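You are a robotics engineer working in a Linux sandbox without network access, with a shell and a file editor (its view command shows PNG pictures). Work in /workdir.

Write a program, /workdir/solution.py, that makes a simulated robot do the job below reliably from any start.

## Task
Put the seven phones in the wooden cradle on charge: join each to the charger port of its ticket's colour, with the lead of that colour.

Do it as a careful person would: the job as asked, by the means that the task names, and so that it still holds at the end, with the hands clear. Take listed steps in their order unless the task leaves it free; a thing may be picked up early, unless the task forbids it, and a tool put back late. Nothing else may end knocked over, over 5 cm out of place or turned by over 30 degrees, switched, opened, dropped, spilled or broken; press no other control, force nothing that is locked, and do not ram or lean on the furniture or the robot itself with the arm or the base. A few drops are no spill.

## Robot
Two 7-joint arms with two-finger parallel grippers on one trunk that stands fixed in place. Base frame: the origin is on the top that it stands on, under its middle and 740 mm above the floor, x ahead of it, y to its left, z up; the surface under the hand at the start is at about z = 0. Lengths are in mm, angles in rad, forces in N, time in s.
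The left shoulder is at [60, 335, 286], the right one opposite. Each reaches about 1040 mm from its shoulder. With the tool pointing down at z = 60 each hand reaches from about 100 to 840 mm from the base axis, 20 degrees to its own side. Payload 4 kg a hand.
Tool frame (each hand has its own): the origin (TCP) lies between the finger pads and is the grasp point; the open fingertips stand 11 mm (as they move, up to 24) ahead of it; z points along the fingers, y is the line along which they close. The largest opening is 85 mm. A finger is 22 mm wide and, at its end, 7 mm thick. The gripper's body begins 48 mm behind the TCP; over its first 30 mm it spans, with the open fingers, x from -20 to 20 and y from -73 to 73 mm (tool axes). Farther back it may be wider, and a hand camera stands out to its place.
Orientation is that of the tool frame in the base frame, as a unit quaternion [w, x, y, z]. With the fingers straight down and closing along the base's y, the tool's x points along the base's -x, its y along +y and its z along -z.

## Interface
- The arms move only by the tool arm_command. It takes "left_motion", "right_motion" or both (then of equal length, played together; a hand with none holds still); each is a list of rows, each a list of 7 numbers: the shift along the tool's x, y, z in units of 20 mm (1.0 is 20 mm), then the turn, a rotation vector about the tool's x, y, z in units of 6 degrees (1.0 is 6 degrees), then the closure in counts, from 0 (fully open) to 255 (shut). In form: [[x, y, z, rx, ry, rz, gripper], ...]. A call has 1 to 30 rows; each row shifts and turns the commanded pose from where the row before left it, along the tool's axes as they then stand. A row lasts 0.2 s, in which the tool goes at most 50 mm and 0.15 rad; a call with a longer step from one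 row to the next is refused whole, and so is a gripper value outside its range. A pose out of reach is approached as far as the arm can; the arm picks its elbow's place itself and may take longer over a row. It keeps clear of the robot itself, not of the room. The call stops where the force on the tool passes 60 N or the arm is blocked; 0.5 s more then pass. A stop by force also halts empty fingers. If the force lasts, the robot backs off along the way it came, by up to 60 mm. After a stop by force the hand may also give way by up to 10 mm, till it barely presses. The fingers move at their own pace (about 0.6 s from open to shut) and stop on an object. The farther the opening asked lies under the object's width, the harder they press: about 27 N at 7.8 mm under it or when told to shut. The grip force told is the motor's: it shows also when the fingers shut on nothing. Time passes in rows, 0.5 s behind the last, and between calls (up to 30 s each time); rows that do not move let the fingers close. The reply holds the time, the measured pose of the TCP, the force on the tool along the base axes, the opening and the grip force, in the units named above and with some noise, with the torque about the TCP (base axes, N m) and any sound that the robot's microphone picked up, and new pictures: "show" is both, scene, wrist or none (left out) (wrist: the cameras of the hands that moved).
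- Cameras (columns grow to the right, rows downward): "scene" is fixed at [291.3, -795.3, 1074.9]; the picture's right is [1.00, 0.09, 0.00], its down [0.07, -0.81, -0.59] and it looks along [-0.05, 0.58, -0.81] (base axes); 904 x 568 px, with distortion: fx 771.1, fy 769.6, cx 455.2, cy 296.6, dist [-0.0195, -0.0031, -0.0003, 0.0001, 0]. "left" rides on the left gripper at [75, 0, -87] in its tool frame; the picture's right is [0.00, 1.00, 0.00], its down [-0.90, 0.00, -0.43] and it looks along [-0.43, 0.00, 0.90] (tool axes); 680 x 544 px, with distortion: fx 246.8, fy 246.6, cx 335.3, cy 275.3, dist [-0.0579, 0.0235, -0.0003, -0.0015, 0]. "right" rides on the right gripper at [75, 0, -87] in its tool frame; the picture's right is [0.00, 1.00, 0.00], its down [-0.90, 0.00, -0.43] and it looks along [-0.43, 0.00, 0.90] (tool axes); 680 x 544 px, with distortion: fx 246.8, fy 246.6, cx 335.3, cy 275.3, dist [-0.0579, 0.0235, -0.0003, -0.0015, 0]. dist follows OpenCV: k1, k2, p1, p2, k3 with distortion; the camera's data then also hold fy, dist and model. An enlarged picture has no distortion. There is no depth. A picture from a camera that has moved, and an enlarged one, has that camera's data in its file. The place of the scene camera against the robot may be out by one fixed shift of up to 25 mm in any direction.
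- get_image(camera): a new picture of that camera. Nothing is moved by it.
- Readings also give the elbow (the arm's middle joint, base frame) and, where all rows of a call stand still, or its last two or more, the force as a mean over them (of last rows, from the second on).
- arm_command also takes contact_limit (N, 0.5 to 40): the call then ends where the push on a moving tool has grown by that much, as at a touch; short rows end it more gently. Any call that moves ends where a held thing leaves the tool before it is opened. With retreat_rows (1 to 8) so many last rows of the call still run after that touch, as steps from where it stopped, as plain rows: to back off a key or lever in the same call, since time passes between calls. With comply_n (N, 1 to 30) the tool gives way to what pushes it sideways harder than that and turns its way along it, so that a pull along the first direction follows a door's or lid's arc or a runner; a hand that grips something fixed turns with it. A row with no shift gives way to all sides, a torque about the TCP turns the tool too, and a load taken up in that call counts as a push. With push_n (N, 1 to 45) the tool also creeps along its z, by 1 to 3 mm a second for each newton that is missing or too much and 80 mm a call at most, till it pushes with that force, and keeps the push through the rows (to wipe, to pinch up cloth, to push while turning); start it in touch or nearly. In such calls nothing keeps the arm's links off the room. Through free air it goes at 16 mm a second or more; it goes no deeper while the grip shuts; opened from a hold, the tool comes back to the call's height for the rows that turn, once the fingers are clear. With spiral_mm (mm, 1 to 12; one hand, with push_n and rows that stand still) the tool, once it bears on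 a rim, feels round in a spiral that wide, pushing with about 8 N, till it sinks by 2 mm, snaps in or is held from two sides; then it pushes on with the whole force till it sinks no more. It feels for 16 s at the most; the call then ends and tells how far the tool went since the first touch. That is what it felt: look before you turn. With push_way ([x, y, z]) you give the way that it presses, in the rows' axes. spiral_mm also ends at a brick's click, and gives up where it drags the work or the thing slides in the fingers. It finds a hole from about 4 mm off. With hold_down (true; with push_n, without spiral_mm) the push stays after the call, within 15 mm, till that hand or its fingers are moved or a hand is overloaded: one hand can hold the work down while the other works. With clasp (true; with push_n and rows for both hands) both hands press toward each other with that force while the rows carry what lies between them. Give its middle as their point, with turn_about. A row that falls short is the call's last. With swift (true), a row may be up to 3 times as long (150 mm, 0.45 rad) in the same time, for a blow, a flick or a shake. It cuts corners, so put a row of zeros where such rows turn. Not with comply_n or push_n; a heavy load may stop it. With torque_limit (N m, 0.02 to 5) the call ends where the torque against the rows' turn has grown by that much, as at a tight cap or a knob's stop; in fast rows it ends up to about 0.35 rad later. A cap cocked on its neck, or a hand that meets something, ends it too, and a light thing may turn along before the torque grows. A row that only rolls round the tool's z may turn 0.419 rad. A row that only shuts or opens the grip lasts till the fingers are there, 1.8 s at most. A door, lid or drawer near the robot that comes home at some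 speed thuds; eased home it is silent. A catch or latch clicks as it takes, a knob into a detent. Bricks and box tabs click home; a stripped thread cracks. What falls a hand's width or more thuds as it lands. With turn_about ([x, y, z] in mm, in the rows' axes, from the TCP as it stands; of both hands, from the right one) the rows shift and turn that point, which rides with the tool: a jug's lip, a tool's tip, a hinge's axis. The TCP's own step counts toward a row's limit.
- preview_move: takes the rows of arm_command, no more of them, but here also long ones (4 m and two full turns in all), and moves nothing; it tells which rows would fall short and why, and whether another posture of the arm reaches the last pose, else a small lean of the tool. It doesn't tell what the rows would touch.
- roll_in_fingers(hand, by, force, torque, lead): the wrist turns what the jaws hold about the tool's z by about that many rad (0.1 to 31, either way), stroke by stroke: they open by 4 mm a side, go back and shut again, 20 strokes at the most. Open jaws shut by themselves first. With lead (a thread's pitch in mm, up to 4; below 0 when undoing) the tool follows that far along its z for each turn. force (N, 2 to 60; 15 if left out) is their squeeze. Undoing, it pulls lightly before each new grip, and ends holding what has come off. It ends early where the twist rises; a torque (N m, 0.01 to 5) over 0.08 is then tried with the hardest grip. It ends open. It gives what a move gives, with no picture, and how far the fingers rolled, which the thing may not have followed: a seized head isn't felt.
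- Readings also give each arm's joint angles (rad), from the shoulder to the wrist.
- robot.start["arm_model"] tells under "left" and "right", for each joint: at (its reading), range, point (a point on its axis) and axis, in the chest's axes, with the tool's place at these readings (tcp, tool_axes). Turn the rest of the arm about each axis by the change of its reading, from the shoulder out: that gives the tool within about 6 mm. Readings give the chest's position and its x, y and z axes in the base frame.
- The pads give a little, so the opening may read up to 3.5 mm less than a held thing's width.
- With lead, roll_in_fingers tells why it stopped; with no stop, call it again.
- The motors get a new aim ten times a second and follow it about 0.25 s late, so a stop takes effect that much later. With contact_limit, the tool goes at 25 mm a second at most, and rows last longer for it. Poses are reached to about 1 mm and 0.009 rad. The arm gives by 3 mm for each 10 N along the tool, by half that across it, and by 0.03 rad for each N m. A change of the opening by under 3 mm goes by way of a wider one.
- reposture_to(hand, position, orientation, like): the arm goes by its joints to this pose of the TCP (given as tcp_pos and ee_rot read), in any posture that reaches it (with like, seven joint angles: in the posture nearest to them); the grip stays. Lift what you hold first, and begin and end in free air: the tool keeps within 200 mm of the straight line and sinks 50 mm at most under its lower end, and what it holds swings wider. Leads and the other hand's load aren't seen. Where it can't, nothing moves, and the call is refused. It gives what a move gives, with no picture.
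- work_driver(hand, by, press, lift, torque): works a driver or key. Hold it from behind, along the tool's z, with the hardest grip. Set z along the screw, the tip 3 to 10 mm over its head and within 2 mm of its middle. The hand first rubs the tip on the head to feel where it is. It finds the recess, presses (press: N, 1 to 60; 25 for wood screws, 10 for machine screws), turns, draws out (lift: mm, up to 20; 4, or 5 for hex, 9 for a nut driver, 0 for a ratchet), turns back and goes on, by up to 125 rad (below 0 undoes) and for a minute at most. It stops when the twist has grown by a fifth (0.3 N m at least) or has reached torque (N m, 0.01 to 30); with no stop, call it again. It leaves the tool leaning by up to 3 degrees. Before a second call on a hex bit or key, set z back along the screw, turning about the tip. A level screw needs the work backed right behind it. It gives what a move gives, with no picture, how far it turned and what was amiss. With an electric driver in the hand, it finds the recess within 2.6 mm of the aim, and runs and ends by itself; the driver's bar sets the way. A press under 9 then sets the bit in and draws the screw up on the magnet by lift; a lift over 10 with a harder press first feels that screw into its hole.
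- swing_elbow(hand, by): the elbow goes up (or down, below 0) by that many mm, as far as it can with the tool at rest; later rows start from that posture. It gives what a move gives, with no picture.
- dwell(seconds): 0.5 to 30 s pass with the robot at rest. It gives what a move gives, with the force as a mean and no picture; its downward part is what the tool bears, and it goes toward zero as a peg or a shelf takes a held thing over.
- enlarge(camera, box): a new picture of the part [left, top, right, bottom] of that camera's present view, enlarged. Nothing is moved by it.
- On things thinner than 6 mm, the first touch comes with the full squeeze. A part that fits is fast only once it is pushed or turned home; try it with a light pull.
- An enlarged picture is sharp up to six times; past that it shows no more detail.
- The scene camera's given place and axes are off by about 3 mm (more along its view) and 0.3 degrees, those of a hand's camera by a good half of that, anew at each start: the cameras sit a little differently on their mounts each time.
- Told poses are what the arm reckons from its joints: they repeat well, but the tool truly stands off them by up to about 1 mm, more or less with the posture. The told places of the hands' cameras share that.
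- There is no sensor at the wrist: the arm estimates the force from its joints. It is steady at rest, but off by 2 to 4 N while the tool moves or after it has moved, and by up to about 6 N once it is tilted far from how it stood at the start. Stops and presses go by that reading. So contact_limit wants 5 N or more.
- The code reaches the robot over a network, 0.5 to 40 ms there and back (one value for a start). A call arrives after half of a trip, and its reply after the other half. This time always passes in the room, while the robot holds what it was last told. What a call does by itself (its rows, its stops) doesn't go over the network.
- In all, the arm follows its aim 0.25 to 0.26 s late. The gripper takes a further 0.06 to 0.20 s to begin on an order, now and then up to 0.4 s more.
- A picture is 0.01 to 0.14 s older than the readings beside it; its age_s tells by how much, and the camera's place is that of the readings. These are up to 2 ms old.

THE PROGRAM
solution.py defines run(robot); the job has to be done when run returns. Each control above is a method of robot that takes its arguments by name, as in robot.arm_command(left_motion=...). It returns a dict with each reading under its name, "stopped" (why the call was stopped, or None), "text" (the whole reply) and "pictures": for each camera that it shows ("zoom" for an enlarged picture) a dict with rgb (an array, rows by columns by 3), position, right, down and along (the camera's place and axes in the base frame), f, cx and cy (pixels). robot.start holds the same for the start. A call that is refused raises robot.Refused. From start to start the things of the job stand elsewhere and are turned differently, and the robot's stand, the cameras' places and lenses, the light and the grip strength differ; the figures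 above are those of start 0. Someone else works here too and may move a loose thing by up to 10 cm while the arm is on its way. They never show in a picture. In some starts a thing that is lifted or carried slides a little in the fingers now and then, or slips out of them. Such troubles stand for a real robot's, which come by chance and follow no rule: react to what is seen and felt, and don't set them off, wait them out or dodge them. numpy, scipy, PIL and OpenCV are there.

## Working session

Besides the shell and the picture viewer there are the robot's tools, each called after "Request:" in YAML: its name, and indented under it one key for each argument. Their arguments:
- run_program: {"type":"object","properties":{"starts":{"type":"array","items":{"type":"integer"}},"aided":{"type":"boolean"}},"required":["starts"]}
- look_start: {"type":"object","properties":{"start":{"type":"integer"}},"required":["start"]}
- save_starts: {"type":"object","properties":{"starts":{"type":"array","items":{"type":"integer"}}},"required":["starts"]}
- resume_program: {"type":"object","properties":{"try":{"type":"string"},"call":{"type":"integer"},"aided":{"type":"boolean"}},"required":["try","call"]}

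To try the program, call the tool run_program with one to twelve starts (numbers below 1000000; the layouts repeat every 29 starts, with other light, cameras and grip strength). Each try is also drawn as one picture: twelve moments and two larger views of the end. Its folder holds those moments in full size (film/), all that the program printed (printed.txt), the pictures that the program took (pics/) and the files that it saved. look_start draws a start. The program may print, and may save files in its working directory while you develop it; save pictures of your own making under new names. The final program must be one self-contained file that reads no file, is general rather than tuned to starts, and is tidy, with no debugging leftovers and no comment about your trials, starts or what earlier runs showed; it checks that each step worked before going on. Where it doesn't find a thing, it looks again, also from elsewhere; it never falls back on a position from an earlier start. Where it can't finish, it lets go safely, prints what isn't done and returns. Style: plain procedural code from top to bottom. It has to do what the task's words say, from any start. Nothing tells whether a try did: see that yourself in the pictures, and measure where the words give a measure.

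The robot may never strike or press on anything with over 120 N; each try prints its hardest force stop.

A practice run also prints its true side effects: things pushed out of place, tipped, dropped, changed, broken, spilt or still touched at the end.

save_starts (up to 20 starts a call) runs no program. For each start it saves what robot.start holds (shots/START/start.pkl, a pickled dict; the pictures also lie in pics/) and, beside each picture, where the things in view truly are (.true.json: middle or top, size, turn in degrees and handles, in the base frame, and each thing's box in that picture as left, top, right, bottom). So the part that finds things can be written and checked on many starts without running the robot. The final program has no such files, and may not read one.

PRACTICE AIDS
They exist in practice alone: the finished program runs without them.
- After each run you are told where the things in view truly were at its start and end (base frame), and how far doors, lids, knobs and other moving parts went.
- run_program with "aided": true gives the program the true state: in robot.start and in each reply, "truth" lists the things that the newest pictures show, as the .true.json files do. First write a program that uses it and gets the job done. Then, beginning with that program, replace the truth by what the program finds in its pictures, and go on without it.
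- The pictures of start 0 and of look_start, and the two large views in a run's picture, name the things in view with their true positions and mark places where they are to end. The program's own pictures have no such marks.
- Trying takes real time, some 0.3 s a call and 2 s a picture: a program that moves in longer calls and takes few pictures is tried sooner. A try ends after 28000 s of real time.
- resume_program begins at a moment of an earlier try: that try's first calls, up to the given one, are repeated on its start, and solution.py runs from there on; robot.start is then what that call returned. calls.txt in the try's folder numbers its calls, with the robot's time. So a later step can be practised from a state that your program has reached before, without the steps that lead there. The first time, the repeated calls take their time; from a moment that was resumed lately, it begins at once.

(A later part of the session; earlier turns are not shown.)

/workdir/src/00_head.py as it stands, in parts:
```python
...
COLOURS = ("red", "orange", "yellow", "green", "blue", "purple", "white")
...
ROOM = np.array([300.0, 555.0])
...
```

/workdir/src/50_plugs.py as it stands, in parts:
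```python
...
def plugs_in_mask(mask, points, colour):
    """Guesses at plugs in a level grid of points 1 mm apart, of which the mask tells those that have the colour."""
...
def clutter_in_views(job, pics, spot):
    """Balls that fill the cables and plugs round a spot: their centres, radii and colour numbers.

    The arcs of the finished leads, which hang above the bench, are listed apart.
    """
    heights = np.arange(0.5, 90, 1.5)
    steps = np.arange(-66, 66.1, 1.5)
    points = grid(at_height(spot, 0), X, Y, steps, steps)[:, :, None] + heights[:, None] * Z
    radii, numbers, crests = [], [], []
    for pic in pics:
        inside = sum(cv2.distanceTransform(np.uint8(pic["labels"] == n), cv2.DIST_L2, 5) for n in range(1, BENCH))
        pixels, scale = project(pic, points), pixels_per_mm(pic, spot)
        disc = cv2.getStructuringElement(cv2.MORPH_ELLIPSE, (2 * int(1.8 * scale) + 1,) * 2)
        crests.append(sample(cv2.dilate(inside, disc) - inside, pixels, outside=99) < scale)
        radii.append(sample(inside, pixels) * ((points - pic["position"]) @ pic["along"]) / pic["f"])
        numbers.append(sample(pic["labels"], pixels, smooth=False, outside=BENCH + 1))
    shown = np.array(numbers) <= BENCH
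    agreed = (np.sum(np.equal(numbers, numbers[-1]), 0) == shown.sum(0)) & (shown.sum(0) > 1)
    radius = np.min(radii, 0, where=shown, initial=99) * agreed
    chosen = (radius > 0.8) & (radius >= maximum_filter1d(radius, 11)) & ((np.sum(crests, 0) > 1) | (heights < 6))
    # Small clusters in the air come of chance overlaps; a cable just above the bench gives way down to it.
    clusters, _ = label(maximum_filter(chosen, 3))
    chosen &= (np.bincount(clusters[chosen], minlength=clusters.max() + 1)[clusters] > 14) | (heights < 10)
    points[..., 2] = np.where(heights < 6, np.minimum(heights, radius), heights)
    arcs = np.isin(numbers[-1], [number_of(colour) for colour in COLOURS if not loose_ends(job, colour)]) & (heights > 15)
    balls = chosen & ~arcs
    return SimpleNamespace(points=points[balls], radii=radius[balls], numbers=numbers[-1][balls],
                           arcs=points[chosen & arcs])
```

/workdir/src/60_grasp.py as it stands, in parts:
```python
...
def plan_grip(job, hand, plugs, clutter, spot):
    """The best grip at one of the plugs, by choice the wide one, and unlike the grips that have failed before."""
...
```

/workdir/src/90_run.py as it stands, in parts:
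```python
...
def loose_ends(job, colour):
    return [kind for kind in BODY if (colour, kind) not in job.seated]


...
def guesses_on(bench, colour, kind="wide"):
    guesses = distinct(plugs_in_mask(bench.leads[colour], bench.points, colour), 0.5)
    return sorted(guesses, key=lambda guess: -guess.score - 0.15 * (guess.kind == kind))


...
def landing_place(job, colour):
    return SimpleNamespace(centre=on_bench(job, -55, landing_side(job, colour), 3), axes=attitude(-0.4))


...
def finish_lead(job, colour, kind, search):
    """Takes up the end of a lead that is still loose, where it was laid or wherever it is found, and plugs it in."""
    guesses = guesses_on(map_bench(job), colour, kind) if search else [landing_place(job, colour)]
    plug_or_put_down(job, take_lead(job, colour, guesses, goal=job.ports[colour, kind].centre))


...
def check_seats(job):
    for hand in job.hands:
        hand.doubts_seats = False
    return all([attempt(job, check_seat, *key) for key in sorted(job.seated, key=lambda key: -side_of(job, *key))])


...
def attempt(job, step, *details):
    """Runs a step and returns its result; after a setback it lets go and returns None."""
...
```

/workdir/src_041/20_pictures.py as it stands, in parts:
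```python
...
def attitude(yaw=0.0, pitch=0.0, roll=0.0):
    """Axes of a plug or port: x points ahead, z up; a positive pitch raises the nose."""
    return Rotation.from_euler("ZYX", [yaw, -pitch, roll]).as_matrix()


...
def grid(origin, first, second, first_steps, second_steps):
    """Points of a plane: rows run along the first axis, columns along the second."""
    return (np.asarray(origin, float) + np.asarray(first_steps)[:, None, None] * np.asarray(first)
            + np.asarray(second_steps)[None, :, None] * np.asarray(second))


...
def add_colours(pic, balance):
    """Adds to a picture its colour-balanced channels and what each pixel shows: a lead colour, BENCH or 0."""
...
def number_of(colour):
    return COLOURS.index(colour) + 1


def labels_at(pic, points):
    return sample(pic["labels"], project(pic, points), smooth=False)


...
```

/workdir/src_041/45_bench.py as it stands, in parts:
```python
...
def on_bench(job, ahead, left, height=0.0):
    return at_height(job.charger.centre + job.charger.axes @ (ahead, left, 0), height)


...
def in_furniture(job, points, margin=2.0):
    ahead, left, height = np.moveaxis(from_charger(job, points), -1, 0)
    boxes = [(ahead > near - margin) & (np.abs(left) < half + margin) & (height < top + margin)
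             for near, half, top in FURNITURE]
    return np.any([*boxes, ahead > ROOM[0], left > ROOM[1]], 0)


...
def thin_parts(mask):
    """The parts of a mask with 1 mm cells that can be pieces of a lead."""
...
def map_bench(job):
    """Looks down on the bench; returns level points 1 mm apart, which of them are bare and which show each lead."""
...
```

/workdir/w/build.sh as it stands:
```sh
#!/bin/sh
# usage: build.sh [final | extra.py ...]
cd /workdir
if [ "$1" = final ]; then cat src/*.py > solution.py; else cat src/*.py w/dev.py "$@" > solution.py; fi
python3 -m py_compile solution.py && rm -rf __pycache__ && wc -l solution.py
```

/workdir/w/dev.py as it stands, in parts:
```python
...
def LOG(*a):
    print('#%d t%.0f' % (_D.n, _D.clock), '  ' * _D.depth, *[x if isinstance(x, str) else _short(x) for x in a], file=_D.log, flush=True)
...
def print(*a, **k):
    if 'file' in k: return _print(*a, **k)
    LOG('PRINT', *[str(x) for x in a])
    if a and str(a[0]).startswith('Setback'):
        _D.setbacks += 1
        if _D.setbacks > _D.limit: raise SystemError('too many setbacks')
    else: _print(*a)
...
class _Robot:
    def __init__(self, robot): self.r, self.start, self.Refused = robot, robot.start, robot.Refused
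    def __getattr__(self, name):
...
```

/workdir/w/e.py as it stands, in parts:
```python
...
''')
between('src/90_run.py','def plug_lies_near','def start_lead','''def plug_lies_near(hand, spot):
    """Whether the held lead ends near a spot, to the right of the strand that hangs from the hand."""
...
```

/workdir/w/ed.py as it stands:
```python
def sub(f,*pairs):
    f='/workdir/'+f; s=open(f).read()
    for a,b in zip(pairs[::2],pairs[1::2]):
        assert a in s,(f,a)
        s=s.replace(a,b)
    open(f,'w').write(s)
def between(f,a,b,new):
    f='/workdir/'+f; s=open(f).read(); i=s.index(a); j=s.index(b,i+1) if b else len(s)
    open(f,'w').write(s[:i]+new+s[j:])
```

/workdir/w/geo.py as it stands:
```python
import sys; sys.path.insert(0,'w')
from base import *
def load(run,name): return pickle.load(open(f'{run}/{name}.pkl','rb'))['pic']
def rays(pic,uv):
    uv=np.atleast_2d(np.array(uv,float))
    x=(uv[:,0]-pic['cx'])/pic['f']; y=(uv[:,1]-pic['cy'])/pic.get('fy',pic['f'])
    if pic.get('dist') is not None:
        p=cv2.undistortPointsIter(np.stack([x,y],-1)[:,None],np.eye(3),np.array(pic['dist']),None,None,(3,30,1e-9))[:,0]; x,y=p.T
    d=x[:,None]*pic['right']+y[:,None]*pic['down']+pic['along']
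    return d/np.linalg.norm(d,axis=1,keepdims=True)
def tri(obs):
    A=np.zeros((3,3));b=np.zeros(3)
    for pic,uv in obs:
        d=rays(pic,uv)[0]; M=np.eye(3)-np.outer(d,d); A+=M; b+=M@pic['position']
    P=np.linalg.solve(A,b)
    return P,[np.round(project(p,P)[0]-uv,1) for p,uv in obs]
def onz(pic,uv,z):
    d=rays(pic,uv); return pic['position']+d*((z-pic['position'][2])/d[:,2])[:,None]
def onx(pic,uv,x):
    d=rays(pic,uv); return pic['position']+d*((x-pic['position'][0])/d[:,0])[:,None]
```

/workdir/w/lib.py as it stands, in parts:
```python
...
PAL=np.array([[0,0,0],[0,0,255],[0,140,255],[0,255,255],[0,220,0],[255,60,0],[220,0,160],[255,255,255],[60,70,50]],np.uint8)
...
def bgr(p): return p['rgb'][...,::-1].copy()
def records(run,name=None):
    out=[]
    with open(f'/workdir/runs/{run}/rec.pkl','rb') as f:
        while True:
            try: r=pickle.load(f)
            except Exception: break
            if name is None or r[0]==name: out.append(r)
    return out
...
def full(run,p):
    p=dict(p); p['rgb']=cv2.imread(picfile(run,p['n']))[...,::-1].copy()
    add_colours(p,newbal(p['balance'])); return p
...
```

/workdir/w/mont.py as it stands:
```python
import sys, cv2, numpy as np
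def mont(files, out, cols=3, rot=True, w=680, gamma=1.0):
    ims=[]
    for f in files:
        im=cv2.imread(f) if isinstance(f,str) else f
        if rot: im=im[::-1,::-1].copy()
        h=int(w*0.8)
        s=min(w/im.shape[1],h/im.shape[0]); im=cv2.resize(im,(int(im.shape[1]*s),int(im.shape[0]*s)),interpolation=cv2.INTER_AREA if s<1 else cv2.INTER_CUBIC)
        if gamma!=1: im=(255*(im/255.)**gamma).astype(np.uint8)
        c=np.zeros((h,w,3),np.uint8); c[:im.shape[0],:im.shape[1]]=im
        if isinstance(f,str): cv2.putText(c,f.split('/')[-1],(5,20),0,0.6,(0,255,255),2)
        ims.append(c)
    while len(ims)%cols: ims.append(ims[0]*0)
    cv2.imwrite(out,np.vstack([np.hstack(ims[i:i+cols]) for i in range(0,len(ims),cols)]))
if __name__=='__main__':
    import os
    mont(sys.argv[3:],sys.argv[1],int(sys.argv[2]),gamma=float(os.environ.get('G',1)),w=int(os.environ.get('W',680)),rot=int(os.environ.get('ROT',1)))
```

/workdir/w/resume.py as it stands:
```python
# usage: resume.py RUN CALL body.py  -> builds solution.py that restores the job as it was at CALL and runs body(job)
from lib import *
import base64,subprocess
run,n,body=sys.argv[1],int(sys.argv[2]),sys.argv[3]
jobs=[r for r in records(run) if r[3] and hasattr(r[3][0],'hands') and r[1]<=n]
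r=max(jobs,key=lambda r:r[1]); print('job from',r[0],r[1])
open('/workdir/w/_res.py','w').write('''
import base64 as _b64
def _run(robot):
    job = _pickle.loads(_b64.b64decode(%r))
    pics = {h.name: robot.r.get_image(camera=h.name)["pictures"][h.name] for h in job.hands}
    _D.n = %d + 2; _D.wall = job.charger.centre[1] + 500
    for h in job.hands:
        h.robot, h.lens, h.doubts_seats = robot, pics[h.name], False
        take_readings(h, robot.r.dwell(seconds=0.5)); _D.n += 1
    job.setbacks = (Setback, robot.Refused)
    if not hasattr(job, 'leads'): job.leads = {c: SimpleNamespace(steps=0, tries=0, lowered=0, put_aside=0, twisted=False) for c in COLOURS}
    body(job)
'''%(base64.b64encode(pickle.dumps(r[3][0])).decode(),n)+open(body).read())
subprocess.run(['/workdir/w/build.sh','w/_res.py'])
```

View /workdir/w/m.png

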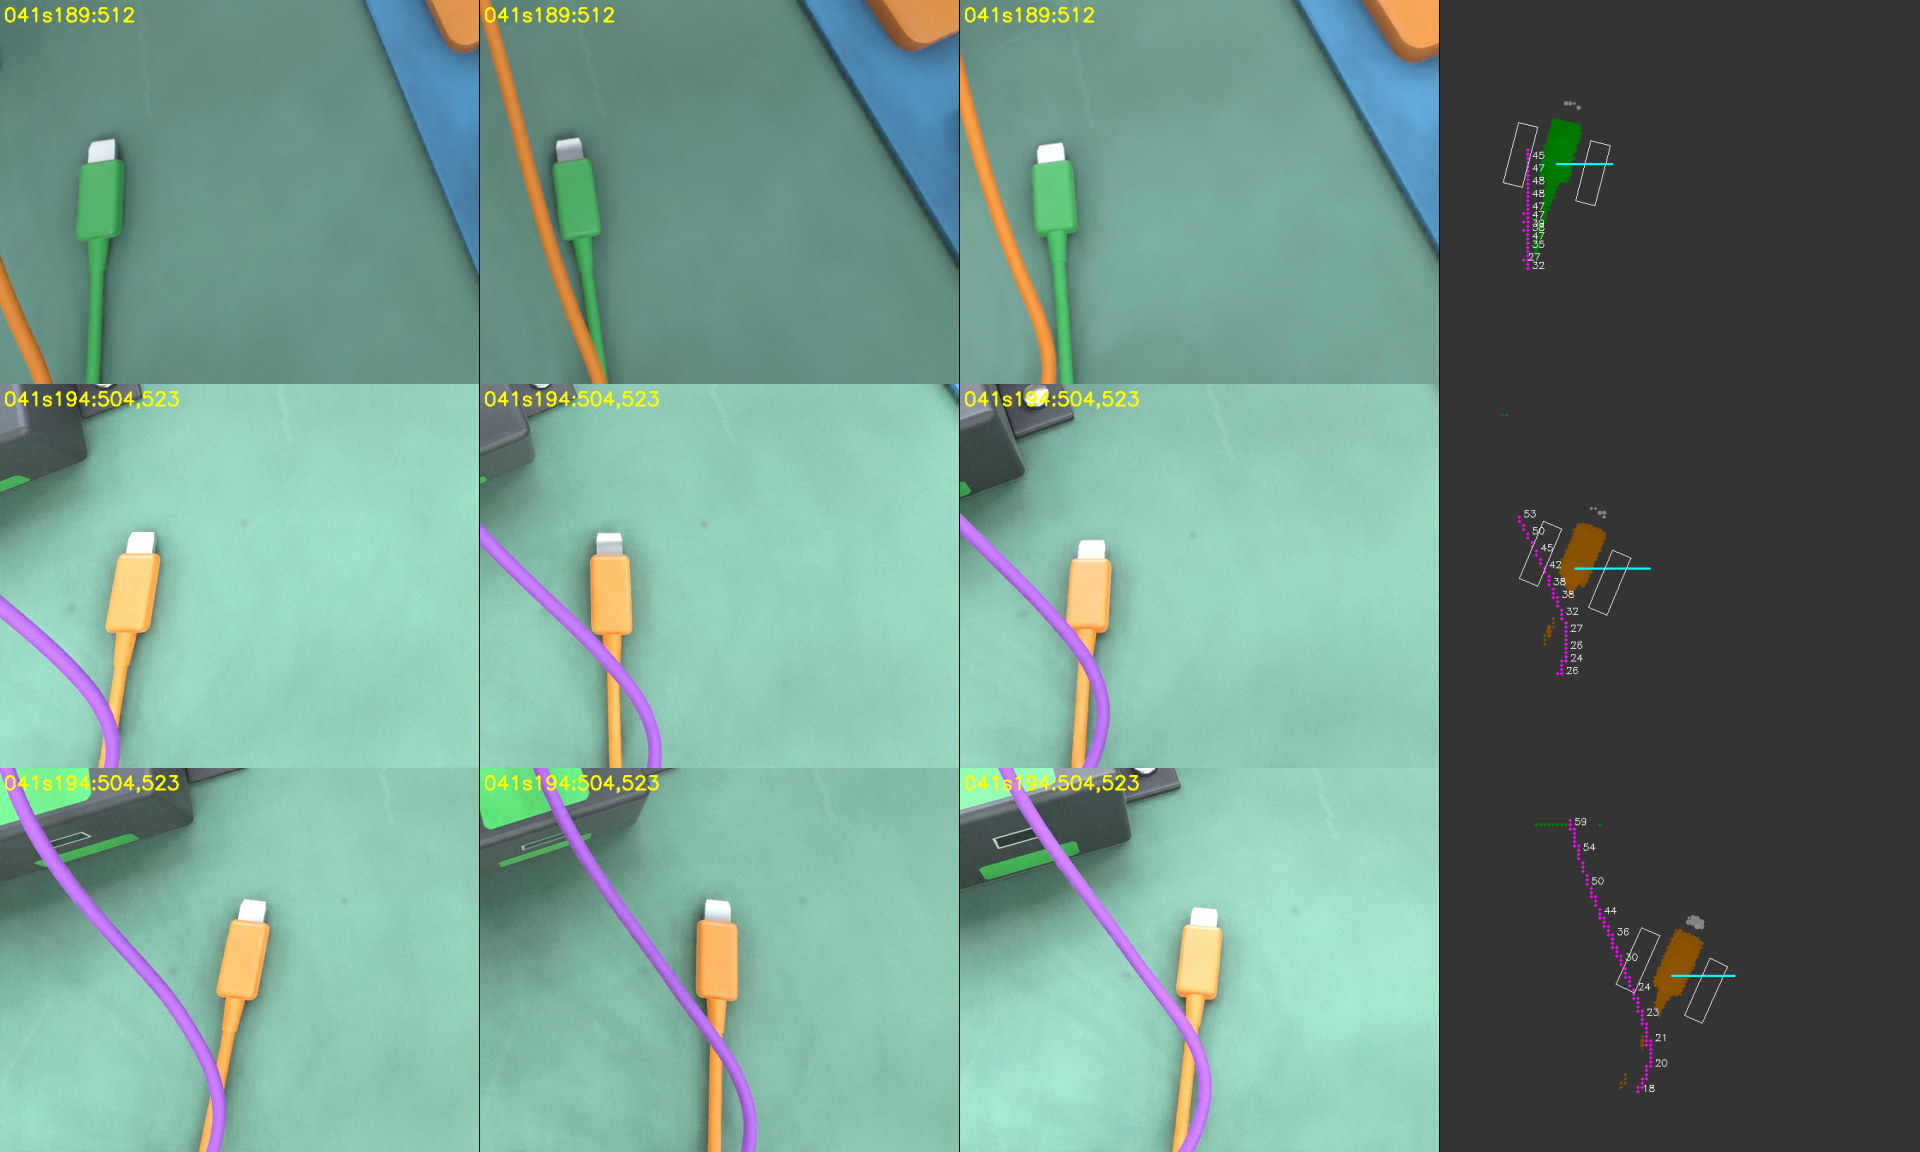

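```bash
cd /workdir && cat > w/reg2.py <<'EOF'
from lib import *
import time
tot=ch=0
for run in sys.argv[1:]:
    R=records(run)
    pvs=[r for r in R if r[0]=='plugs_in_views']; pgs=[r for r in R if r[0]=='plan_grip']
    for pv,pg in zip(pvs,pgs):
        job,pics,colour,spot=pv[3]; pics=[full(run,p) for p in pics]
        t=time.time(); cl=clutter_in_views(job,pics,spot); t1=time.time()
        g=plan_grip(pg[3][0],pg[3][1],pg[3][2],cl,spot); o=pg[4]; t2=time.time()
        tot+=1
        if (g is None)!=(o is None): print(run,pg[2],colour,'None change',g is None); continue
        if g is None: continue
        d=np.linalg.norm(g.position-o.position); a=np.linalg.norm(g.aside)
        if d>0.5 or a>0 or abs(g.room-o.room)>0.6:
            ch+=1; print(run[4:],pg[2],colour,g.held.kind,'moved %.1f aside %.0f room %.1f->%.1f w %.1f->%.1f'%(d,a,o.room,g.room,o.held.width,g.held.width),'ready',o.held.ready,g.held.ready,'t %.1f %.1f'%(t1-t,t2-t1))
print(tot,ch)
EOF
(python3 w/reg2.py 041_start18{4,5,6,7,8,9} > w/o1.txt &  python3 w/reg2.py 041_start19{0,1,2,3,4} 041_start210 > w/o2.txt; wait); cat w/o1.txt w/o2.txt
```

```text
start184 306 red wide moved 2.5 aside 0 room 2.5->2.5 w 3.0->3.0 ready False False t 0.2 0.0
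start184 339 red wide moved 5.0 aside 17 room 2.5->2.5 w 16.0->16.0 ready True True t 0.2 0.0
start184 394 purple wide moved 5.0 aside 16 room 2.5->2.5 w 16.0->16.0 ready True True t 0.2 0.0
start184 537 green wide moved 0.0 aside 14 room 2.5->2.5 w 16.0->16.0 ready True True t 0.1 0.0
start185 448 orange wide moved 0.0 aside 14 room 2.5->2.5 w 16.0->16.0 ready True True t 0.1 0.0
start185 553 green narrow moved 5.1 aside 0 room 2.5->2.5 w 3.0->3.0 ready False False t 0.1 0.0
start186 411 purple wide moved 0.0 aside 15 room 2.0->2.5 w 16.0->16.0 ready True True t 0.2 0.0
start186 504 orange narrow moved 0.0 aside 16 room 1.4->1.4 w 12.5->12.5 ready True True t 0.2 0.0
start186 531 green wide moved 0.0 aside 12 room 2.4->2.4 w 16.0->16.0 ready True True t 0.2 0.1
start189 363 purple wide moved 0.0 aside 26 room 2.1->2.5 w 16.0->16.0 ready True True t 0.2 0.0
start189 455 orange narrow moved 0.0 aside 3 room 2.5->2.5 w 12.5->12.5 ready True True t 0.2 0.0
start189 482 green wide moved 0.0 aside 14 room 2.5->2.5 w 16.0->16.0 ready True True t 0.2 0.1
start189 512 green narrow moved 3.0 aside 20 room 1.7->2.5 w 12.5->12.5 ready True True t 0.1 0.0
129 13
start190 312 red wide moved 0.0 aside 14 room 2.5->2.5 w 16.0->16.0 ready True True t 0.2 0.0
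start190 455 orange narrow moved 0.0 aside 5 room 2.5->2.5 w 12.5->12.5 ready True True t 0.2 0.0
start191 364 orange wide moved 3.6 aside 39 room 2.5->1.6 w 16.0->16.0 ready True True t 0.1 0.1
start192 491 purple wide moved 0.0 aside 14 room 2.5->2.5 w 16.0->16.0 ready True True t 0.1 0.0
start194 325 red wide moved 3.0 aside 0 room 2.5->2.5 w 3.0->3.0 ready False False t 0.2 0.0
start194 360 red wide moved 0.0 aside 1 room 2.5->2.5 w 16.0->16.0 ready True True t 0.1 0.0
start194 504 orange narrow moved 11.0 aside 27 room -2.1->2.5 w 12.5->12.5 ready False True t 0.2 0.0
start194 523 orange narrow moved 3.4 aside 22 room -2.5->2.5 w 12.5->12.5 ready True True t 0.1 0.0
start194 547 orange narrow moved 5.9 aside 21 room -0.9->2.5 w 12.5->12.5 ready True True t 0.1 0.0
start210 435 purple wide moved 5.0 aside 16 room 2.5->2.5 w 16.0->16.0 ready True True t 0.2 0.0
start210 527 orange narrow moved 0.0 aside 6 room 2.5->2.5 w 12.5->12.5 ready True True t 0.2 0.0
start210 554 green wide moved 0.0 aside 15 room 2.5->2.5 w 16.0->16.0 ready True True t 0.2 0.0
130 12
```

```bash
cd /workdir && python3 w/clut.py 041s184:339,537 041s191:364 041s189:363
```

```text
(no output)
```

View /workdir/w/m.png

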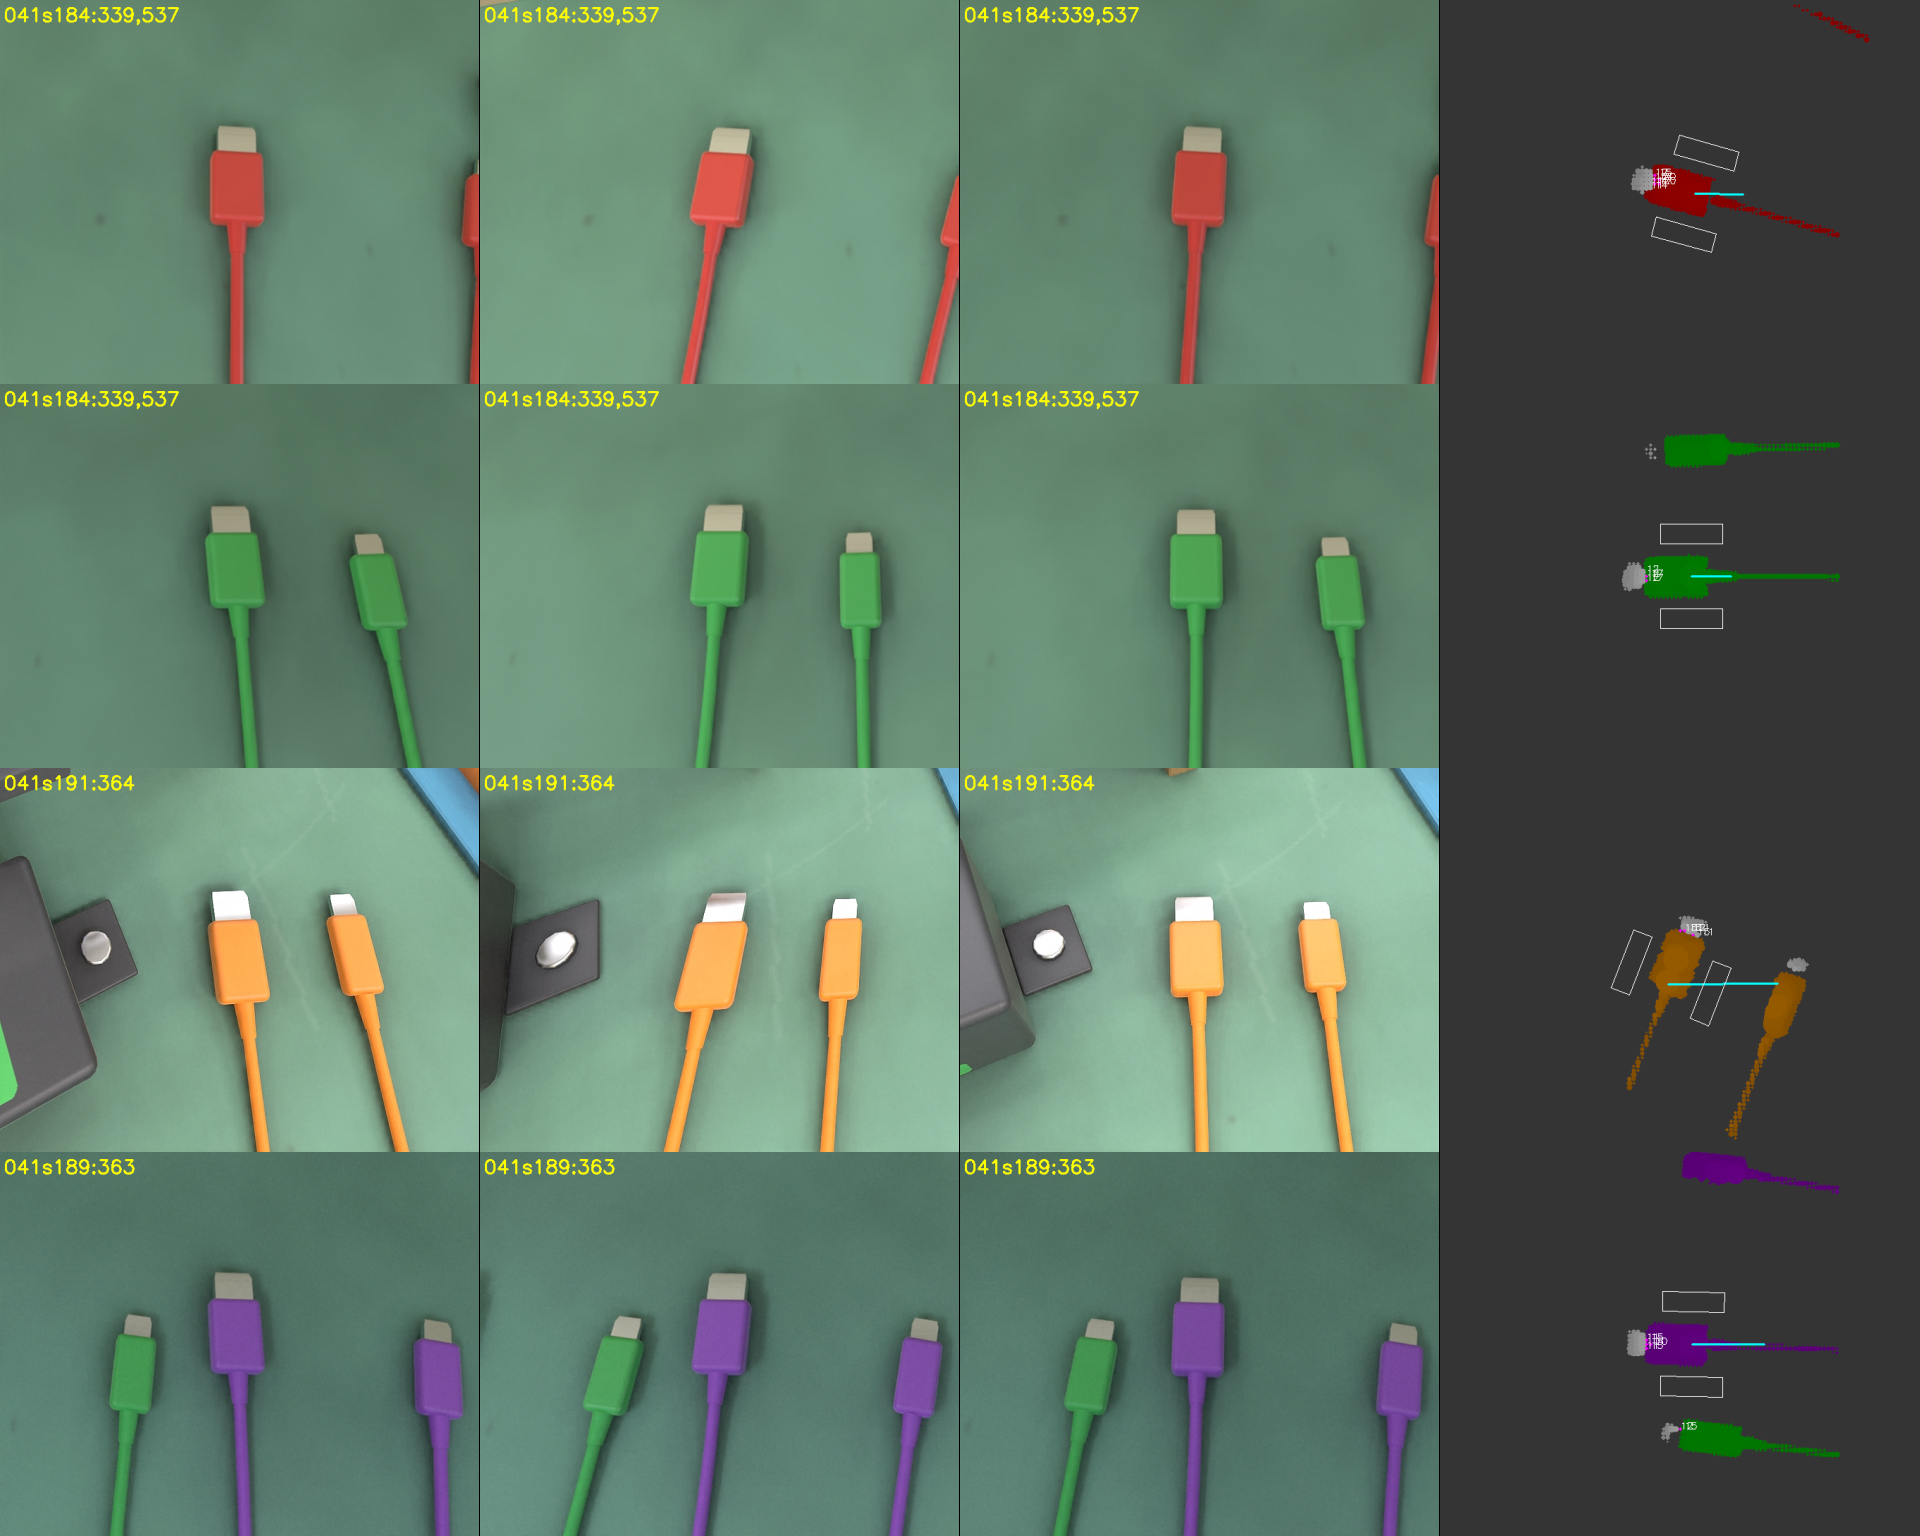

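```bash
cd /workdir && python3 - <<'EOF'
import sys; sys.path.insert(0,'w')
from ed import *
sub('src/50_plugs.py','''    arcs = np.isin(numbers[-1], [number_of(colour) for colour in COLOURS if not loose_ends(job, colour)]) & (heights > 15)
    balls = chosen & ~arcs
    return SimpleNamespace(points=points[balls], radii=radius[balls], numbers=numbers[-1][balls],
                           arcs=points[chosen & arcs])
''','''    finished = chosen & np.isin(numbers[-1], [number_of(colour) for colour in COLOURS if not loose_ends(job, colour)])
    arcs = finished & (heights > 15) & np.isin(clusters, clusters[finished & (heights > 27)])
    chosen &= ~arcs
    return SimpleNamespace(points=points[chosen], radii=radius[chosen], numbers=numbers[-1][chosen], arcs=points[arcs])
''')
EOF
sed -n '/^def clutter_in_views/,$p' src/50_plugs.py
(python3 w/reg2.py 041_start18{4,5,6,7,8,9} > w/o1.txt &  python3 w/reg2.py 041_start19{0,1,2,3,4} 041_start210 > w/o2.txt; wait); cat w/o1.txt w/o2.txt
```

```text
def clutter_in_views(job, pics, spot):
    """Balls that fill the cables and plugs round a spot: their centres, radii and colour numbers.

    The arcs of the finished leads, which hang above the bench, are listed apart.
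    """
    heights = np.arange(0.5, 90, 1.5)
    steps = np.arange(-66, 66.1, 1.5)
    points = grid(at_height(spot, 0), X, Y, steps, steps)[:, :, None] + heights[:, None] * Z
    radii, numbers, crests = [], [], []
    for pic in pics:
        inside = sum(cv2.distanceTransform(np.uint8(pic["labels"] == n), cv2.DIST_L2, 5) for n in range(1, BENCH))
        pixels, scale = project(pic, points), pixels_per_mm(pic, spot)
        disc = cv2.getStructuringElement(cv2.MORPH_ELLIPSE, (2 * int(1.8 * scale) + 1,) * 2)
        crests.append(sample(cv2.dilate(inside, disc) - inside, pixels, outside=99) < scale)
        radii.append(sample(inside, pixels) * ((points - pic["position"]) @ pic["along"]) / pic["f"])
        numbers.append(sample(pic["labels"], pixels, smooth=False, outside=BENCH + 1))
    shown = np.array(numbers) <= BENCH
    agreed = (np.sum(np.equal(numbers, numbers[-1]), 0) == shown.sum(0)) & (shown.sum(0) > 1)
    radius = np.min(radii, 0, where=shown, initial=99) * agreed
    chosen = (radius > 0.8) & (radius >= maximum_filter1d(radius, 11)) & ((np.sum(crests, 0) > 1) | (heights < 6))
    # Small clusters in the air come of chance overlaps; a cable just above the bench gives way down to it.
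    clusters, _ = label(maximum_filter(chosen, 3))
    chosen &= (np.bincount(clusters[chosen], minlength=clusters.max() + 1)[clusters] > 14) | (heights < 10)
    points[..., 2] = np.where(heights < 6, np.minimum(heights, radius), heights)
    finished = chosen & np.isin(numbers[-1], [number_of(colour) for colour in COLOURS if not loose_ends(job, colour)])
    arcs = finished & (heights > 15) & np.isin(clusters, clusters[finished & (heights > 27)])
    chosen &= ~arcs
    return SimpleNamespace(points=points[chosen], radii=radius[chosen], numbers=numbers[-1][chosen], arcs=points[arcs])
start184 306 red wide moved 2.5 aside 0 room 2.5->2.5 w 3.0->3.0 ready False False t 0.1 0.0
start185 553 green narrow moved 5.1 aside 0 room 2.5->2.5 w 3.0->3.0 ready False False t 0.1 0.0
start186 504 orange narrow moved 0.0 aside 16 room 1.4->1.4 w 12.5->12.5 ready True True t 0.1 0.0
start189 455 orange narrow moved 0.0 aside 3 room 2.5->2.5 w 12.5->12.5 ready True True t 0.1 0.0
start189 512 green narrow moved 3.0 aside 20 room 1.7->2.5 w 12.5->12.5 ready True True t 0.1 0.0
129 5
start190 455 orange narrow moved 0.0 aside 5 room 2.5->2.5 w 12.5->12.5 ready True True t 0.1 0.0
start194 325 red wide moved 3.0 aside 0 room 2.5->2.5 w 3.0->3.0 ready False False t 0.1 0.0
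start194 360 red wide moved 0.0 aside 1 room 2.5->2.5 w 16.0->16.0 ready True True t 0.1 0.0
start194 504 orange narrow moved 11.0 aside 27 room -2.1->2.5 w 12.5->12.5 ready False True t 0.1 0.0
start194 523 orange narrow moved 3.4 aside 22 room -2.5->2.5 w 12.5->12.5 ready True True t 0.1 0.0
start194 547 orange narrow moved 5.9 aside 21 room -0.9->2.5 w 12.5->12.5 ready True True t 0.1 0.0
start210 527 orange narrow moved 0.0 aside 6 room 2.5->2.5 w 12.5->12.5 ready True True t 0.1 0.0
130 7
```

```bash
cd /workdir && cat > w/body_fin.py <<'EOF'
def body(job):
    todo = [c for c in COLOURS if len(loose_ends(job, c)) == 1]
    LOG('todo', todo)
    for _ in range(4):
        if loose_ends(job, todo[0]): attempt(job, work_on, todo[0])
    check_seats(job)
EOF
python3 - <<'EOF'
import sys; sys.path.insert(0,'/workdir/w')
from ed import *
sub('w/dev.py',"    def __init__(self, robot): self.r","    def __init__(self, robot): self.r")
EOF
python3 w/resume.py 041_start189 505 w/body_fin.py; ls runs | tail -15
```

```text
1496 solution.py
job from finish_lead 505
038_start181
039_start181
040_start181
041_start184
041_start185
041_start186
041_start187
041_start188
041_start189
041_start190
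041_start191
041_start192
041_start193
041_start194
041_start210
```

Request:
resume_program:
  try: "041_start189"
  call: 505

```text
start 189: the program ran to its end; ended at 1027 s after 98 calls; force stops 0; side effects: none; picture: runs/042_start189/film.png
truly, at the start (base frame, mm): blue charging lead middle [282.0, 97.0, 2.0]; blue wide plug middle [377.0, 74.0, 4.0], turned -115.0 degrees; blue narrow plug middle [359.0, 39.0, 4.0], turned -115.0 degrees; yellow charging lead middle [183.0, 216.0, 2.0]; yellow wide plug middle [280.0, 225.0, 4.0], turned -97.0 degrees; yellow narrow plug middle [274.0, 185.0, 4.0], turned -97.0 degrees; red charging lead middle [277.0, 150.0, 4.0]; red wide plug middle [358.0, 209.0, 4.0], turned -74.0 degrees; red narrow plug middle [368.0, 170.0, 4.0], turned -74.0 degrees; white charging lead middle [197.0, -116.0, 2.0]; white wide plug middle [284.0, -72.0, 4.0], turned -74.0 degrees; white narrow plug middle [293.0, -110.0, 4.0], turned -74.0 degrees; green charging lead middle [269.0, -164.0, 2.0]; green wide plug middle [361.0, -130.0, 4.0], turned -82.0 degrees; green narrow plug middle [365.0, -170.0, 4.0], turned -82.0 degrees; purple charging lead middle [252.0, -25.0, 2.0]
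truly, at the end (base frame, mm): blue charging lead middle [345.0, 158.0, 51.0]; blue wide plug middle [389.0, 80.0, 26.0], turned -90.0 degrees; blue narrow plug middle [458.0, 208.0, 73.0], turned -90.0 degrees; yellow charging lead middle [351.0, 103.0, 29.0]; yellow wide plug middle [388.0, 130.0, 26.0], turned -90.0 degrees; yellow narrow plug middle [458.0, 132.0, 73.0], turned -90.0 degrees; red charging lead middle [343.0, 23.0, 66.0]; red wide plug middle [389.0, -20.0, 26.0], turned -90.0 degrees; red narrow plug middle [458.0, 56.0, 73.0], turned -90.0 degrees; white charging lead middle [350.0, -11.0, 28.0]; white wide plug middle [388.0, 30.0, 26.0], turned -90.0 degrees; white narrow plug middle [457.0, -20.0, 74.0], turned -90.0 degrees; green charging lead middle [253.0, -277.0, 4.0]; green wide plug middle [349.0, -269.0, 11.0], turned -97.0 degrees; green narrow plug middle [337.0, -263.0, 4.0], turned -65.0 degrees; purple charging lead middle [341.0, -138.0, 34.0]
```

```bash
cd /workdir && python3 w/lg.py 042_start189 500 620 | cut -c1-250
```

```text
#509 todo (green)
#509 >work_on green
#509 >finish_lead green narrow
#515 guesses_on = (<green wide [387.2 -171.8 3.] ypr[0. -0. 0.] s0.86>)
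#522 seen = ()
#522 PRINT Setback: no plug of the green lead was found that can be gripped
#522 >work_on green
#522 >finish_lead green narrow
#529 guesses_on = (<green wide [387.2 -171.8 3.] ypr[-6. -0. 0.] s0.88>)
#536 seen = ()
#536 PRINT Setback: no plug of the green lead was found that can be gripped
#536 >work_on green
#536 >finish_lead green narrow
#543 guesses_on = (<green wide [387.2 -171.8 3.] ypr[0. -0. 0.] s0.87>)
#550 seen = ()
#550 PRINT Setback: no plug of the green lead was found that can be gripped
#550 >work_on green
#557 free_strip = 235.01
#557 >unplug green wide
#560 way_past_cables = [0. -25.8 -0.]
#562 move right [382.5 -170. 45.3] F [1.2 -0.8 2.4] w 24.40
#563 picked w 16.10
#564 move right [357.9 -170.3 45.5] F [1. -0.7 0.] w 16.1 heard: pop
#565 unplug = right
#565 >lay_out right 235.01
#574 move right [344. -269.7 31.1] F [0.1 -1.3 2.5] w 16.1 STOP limit
#579 seat_gap blue narrow (-1.84, 0.00, 0.97)
#581 seat_gap yellow narrow (-1.91, 0.00, 0.91)
#583 seat_gap yellow wide (-1.51, 0.00, 0.65)
#585 seat_gap blue wide (-1.40, 0.00, 0.60)
#587 seat_gap red narrow (-1.59, 0.00, 0.89)
#589 seat_gap white wide (-1.20, 0.00, 0.65)
#592 seat_gap white narrow (-1.34, 0.00, 0.76)
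#594 seat_gap red wide (-0.84, 0.00, 0.46)
#596 seat_gap purple wide (-0.53, 0.00, 0.63)
#598 seat_gap orange wide (-0.74, 0.00, 0.68)
#600 seat_gap purple narrow (-1.14, 0.00, 0.89)
#602 seat_gap orange narrow (-1.55, 0.00, 0.95)
#602 END real 390.8 cpu 18.34
```

```bash
cd /workdir && grep -n "enlarge\|get_image" runs/042_start189/calls.txt | awk -F: '{print $2}' | awk '$1>504 && $1<524' | cut -c1-150; cat > w/t1.py <<'EOF'
from lib import *
run='042_start189'
R=records(run)
ps=[r[4] for r in R if r[0]=='pic' and r[1]<=522]
print([p['n'] for p in ps])
fs=sorted(glob.glob(f'/workdir/runs/{run}/pics/*.png'),key=lambda f:int(os.path.basename(f).split('_')[0]))
print([os.path.basename(f) for f in fs][:14])
EOF
python3 w/t1.py
```

```text
506 867.1 s get_image
507 867.2 s get_image
511 873.1 s enlarge
513 876.9 s enlarge
515 879.4 s enlarge
518 887.3 s enlarge
520 889.0 s enlarge
522 891.2 s enlarge
[511, 513, 515, 518, 520, 522]
['561_left.png', '562_right.png', '566_zoom.png', '568_zoom.png', '570_zoom.png', '573_zoom.png', '575_zoom.png', '577_zoom.png', '581_zoom.png', '583_zoom.png', '585_zoom.png', '588_zoom.png', '590_zoom.png', '592_zoom.png']
```

```bash
cd /workdir && cat > w/t1.py <<'EOF'
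from lib import *
run='042_start189'
R=records(run)
ps=[r[4] for r in R if r[0]=='pic' and r[1]<=515]
job=[r for r in R if r[0]=='work_on'][0][3][0]
pics=[]
for p,k in zip(ps,(566,568,570)):
    p=dict(p); p['rgb']=cv2.imread(f'/workdir/runs/{run}/pics/{k}_zoom.png')[...,::-1].copy(); add_colours(p,p['balance']); pics.append(p)
points = grid(on_bench(job, 0, 0, 3), X, Y, np.arange(-370, ROOM[0] + 10), np.arange(-390, ROOM[1]))
labels,distances=[],[]
for pic,(ahead, left, yaw) in zip(pics,((40, 400, np.pi / 2), (-150, 150, 0), (-150, -150, 0))):
    spot = on_bench(job, ahead, left)
    labels.append(labels_at(pic, points)); distances.append(np.abs((points - spot) @ attitude(yaw) / (232, 290, 1e3)).max(2))
labels = np.choose(np.argmin(distances, 0), labels) * ~in_furniture(job, points)
m=thin_parts(labels==number_of('green'))
print([(g.kind,g.centre,round(g.score,2)) for g in plugs_in_mask(m,points,'green')])
a=PAL[labels][130:450,0:400]; b=np.uint8(m[130:450,0:400,None]*np.array([0,255,0]))
mont([bgr(pics[2]),a,b],'/workdir/w/m.png',3,w=640)
EOF
python3 w/t1.py
```

```text
[('wide', array([ 387.25, -171.89,    3.  ]), np.float64(0.86)), ('wide', array([ 381.25, -170.89,    3.  ]), np.float64(0.0)), ('narrow', array([ 387.25, -169.89,    3.  ]), np.float64(0.82)), ('narrow', array([ 393.25, -176.89,    3.  ]), np.float64(0.5))]
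```

View /workdir/w/m.png

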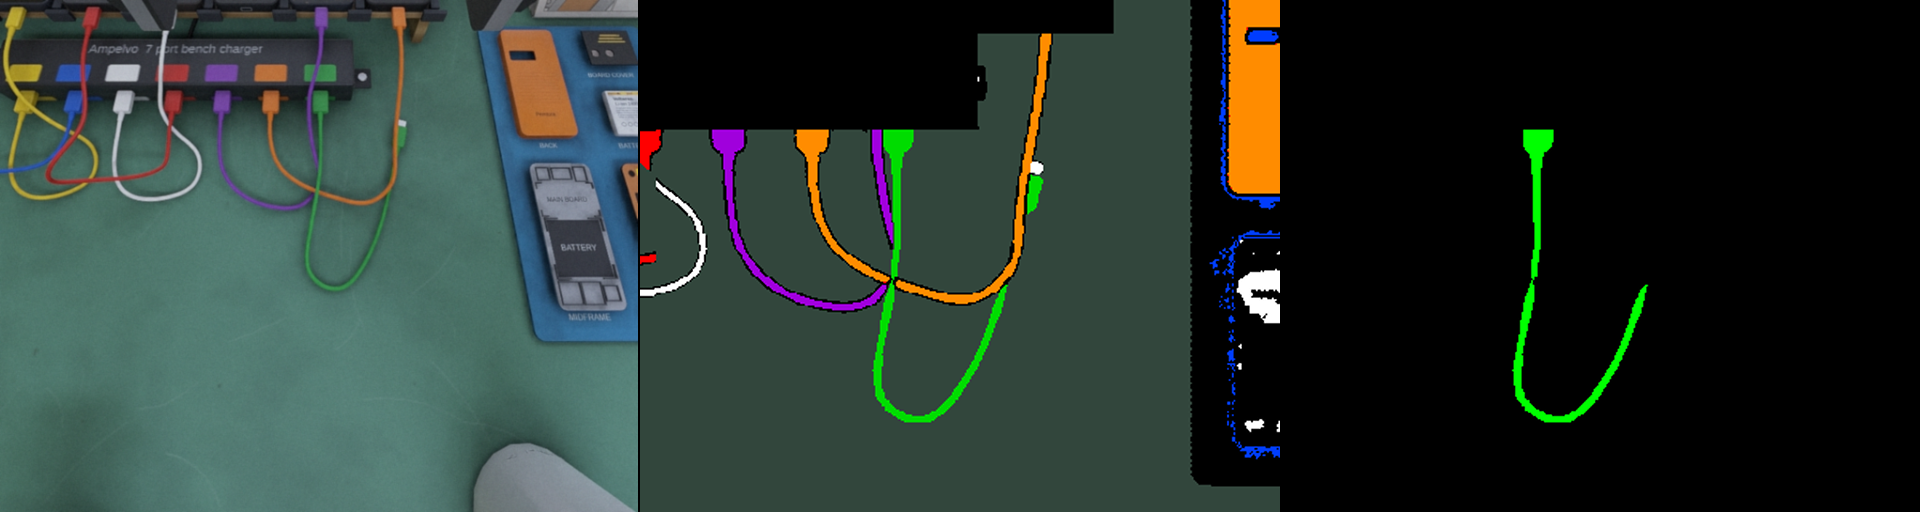

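```bash
cd /workdir && python3 - <<'EOF'
import sys; sys.path.insert(0,'w')
from ed import *
sub('src/90_run.py','''    guesses = guesses_on(map_bench(job), colour, kind) if search else [landing_place(job, colour)]
''','''    guesses = (guesses_on(map_bench(job), colour, kind) if search else []) + [landing_place(job, colour)]
''')
sub('w/body_fin.py',"    LOG('todo', todo)\n","    LOG('todo', todo); job.leads[todo[0]].tries = 0\n")
EOF
python3 w/resume.py 041_start189 505 w/body_fin.py
```

```text
1496 solution.py
job from finish_lead 505
```

Request:
resume_program:
  try: "041_start189"
  call: 505

```text
start 189: the program ran to its end; ended at 934 s after 56 calls; force stops 0; side effects: none; picture: runs/043_start189/film.png
truly, at the start (base frame, mm): blue charging lead middle [282.0, 97.0, 2.0]; blue wide plug middle [377.0, 74.0, 4.0], turned -115.0 degrees; blue narrow plug middle [359.0, 39.0, 4.0], turned -115.0 degrees; yellow charging lead middle [183.0, 216.0, 2.0]; yellow wide plug middle [280.0, 225.0, 4.0], turned -97.0 degrees; yellow narrow plug middle [274.0, 185.0, 4.0], turned -97.0 degrees; red charging lead middle [277.0, 150.0, 4.0]; red wide plug middle [358.0, 209.0, 4.0], turned -74.0 degrees; red narrow plug middle [368.0, 170.0, 4.0], turned -74.0 degrees; white charging lead middle [197.0, -116.0, 2.0]; white wide plug middle [284.0, -72.0, 4.0], turned -74.0 degrees; white narrow plug middle [293.0, -110.0, 4.0], turned -74.0 degrees; green charging lead middle [269.0, -164.0, 2.0]; green wide plug middle [361.0, -130.0, 4.0], turned -82.0 degrees; green narrow plug middle [365.0, -170.0, 4.0], turned -82.0 degrees; purple charging lead middle [252.0, -25.0, 2.0]
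truly, at the end (base frame, mm): blue charging lead middle [345.0, 158.0, 51.0]; blue wide plug middle [389.0, 80.0, 26.0], turned -90.0 degrees; blue narrow plug middle [458.0, 208.0, 73.0], turned -90.0 degrees; yellow charging lead middle [351.0, 103.0, 29.0]; yellow wide plug middle [388.0, 130.0, 26.0], turned -90.0 degrees; yellow narrow plug middle [458.0, 132.0, 73.0], turned -90.0 degrees; red charging lead middle [343.0, 23.0, 66.0]; red wide plug middle [389.0, -20.0, 26.0], turned -90.0 degrees; red narrow plug middle [458.0, 56.0, 73.0], turned -90.0 degrees; white charging lead middle [350.0, -11.0, 28.0]; white wide plug middle [388.0, 30.0, 26.0], turned -90.0 degrees; white narrow plug middle [457.0, -20.0, 74.0], turned -90.0 degrees; green charging lead middle [342.0, -122.0, 62.0]; green wide plug middle [389.0, -170.0, 26.0], turned -90.0 degrees; green narrow plug middle [458.0, -96.0, 73.0], turned -90.0 degrees; purple charging lead middle [341.0, -133.0, 30.0]
```

```bash
cd /workdir && python3 w/lg.py 043_start189 500 620 | cut -c1-250; python3 w/resume.py 041_start194 496 w/body_fin.py
```

```text
#509 todo (green)
#509 >work_on green
#509 >finish_lead green narrow
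#516 seen = (<green narrow [358.9 -252.4 3.8] ypr[-14.3 0.9 1.4] s0.50>)
#516 plan_grip = <[354.0 -251.2 24.7] ypr[14.3 -0. 0.] o19.5 held=<green narrow w12.5 rTrue [-5. -0. 21.7] ypr[0. -0. 0.]> aside=[0. -19.6 -0.] room=2.5 s5.20>
#518 move right [354.1 -251.6 24.8] F [1.1 -1.5 1.9] w 19.50
#519 picked w 12.50
#522 way_past_cables = [0. 0. 0.]
#524 held <green narrow w12.5 rTrue [-4.3 -0.6 21.9] ypr[0. -0. 0.]> pic524
#524 port = ([470.4 -96.0 72.5], 0.75)
#526 move right [455.5 -95.5 94.4] F [-12.3 -1.8 1.7] w 12.5 heard: snap
#527 move right [455.7 -95.5 94.5] F [-15.3 -2. 2.8] w 12.50
#530 plug_in = True
#533 seat_gap blue narrow (-1.71, 0.01, 0.87)
#535 seat_gap yellow narrow (-1.72, 0.00, 0.91)
#537 seat_gap yellow wide (-1.44, 0.00, 0.59)
#539 seat_gap blue wide (-1.25, 0.00, 0.65)
#541 seat_gap red narrow (-1.60, 0.00, 0.96)
#543 seat_gap white wide (-1.17, 0.00, 0.63)
#546 seat_gap white narrow (-1.41, 0.00, 0.79)
#548 seat_gap red wide (-0.75, 0.00, 0.45)
#550 seat_gap purple wide (-0.67, 0.00, 0.63)
#552 seat_gap green narrow (-1.51, 0.01, 0.83)
#554 seat_gap orange wide (-0.50, 0.00, 0.58)
#556 seat_gap green wide (-0.89, 0.00, 0.70)
#558 seat_gap purple narrow (-1.43, 0.01, 0.94)
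#560 seat_gap orange narrow (-1.66, 0.00, 0.97)
#560 END real 177.0 cpu 7.58
1496 solution.py
job from way_past_cables 488
```

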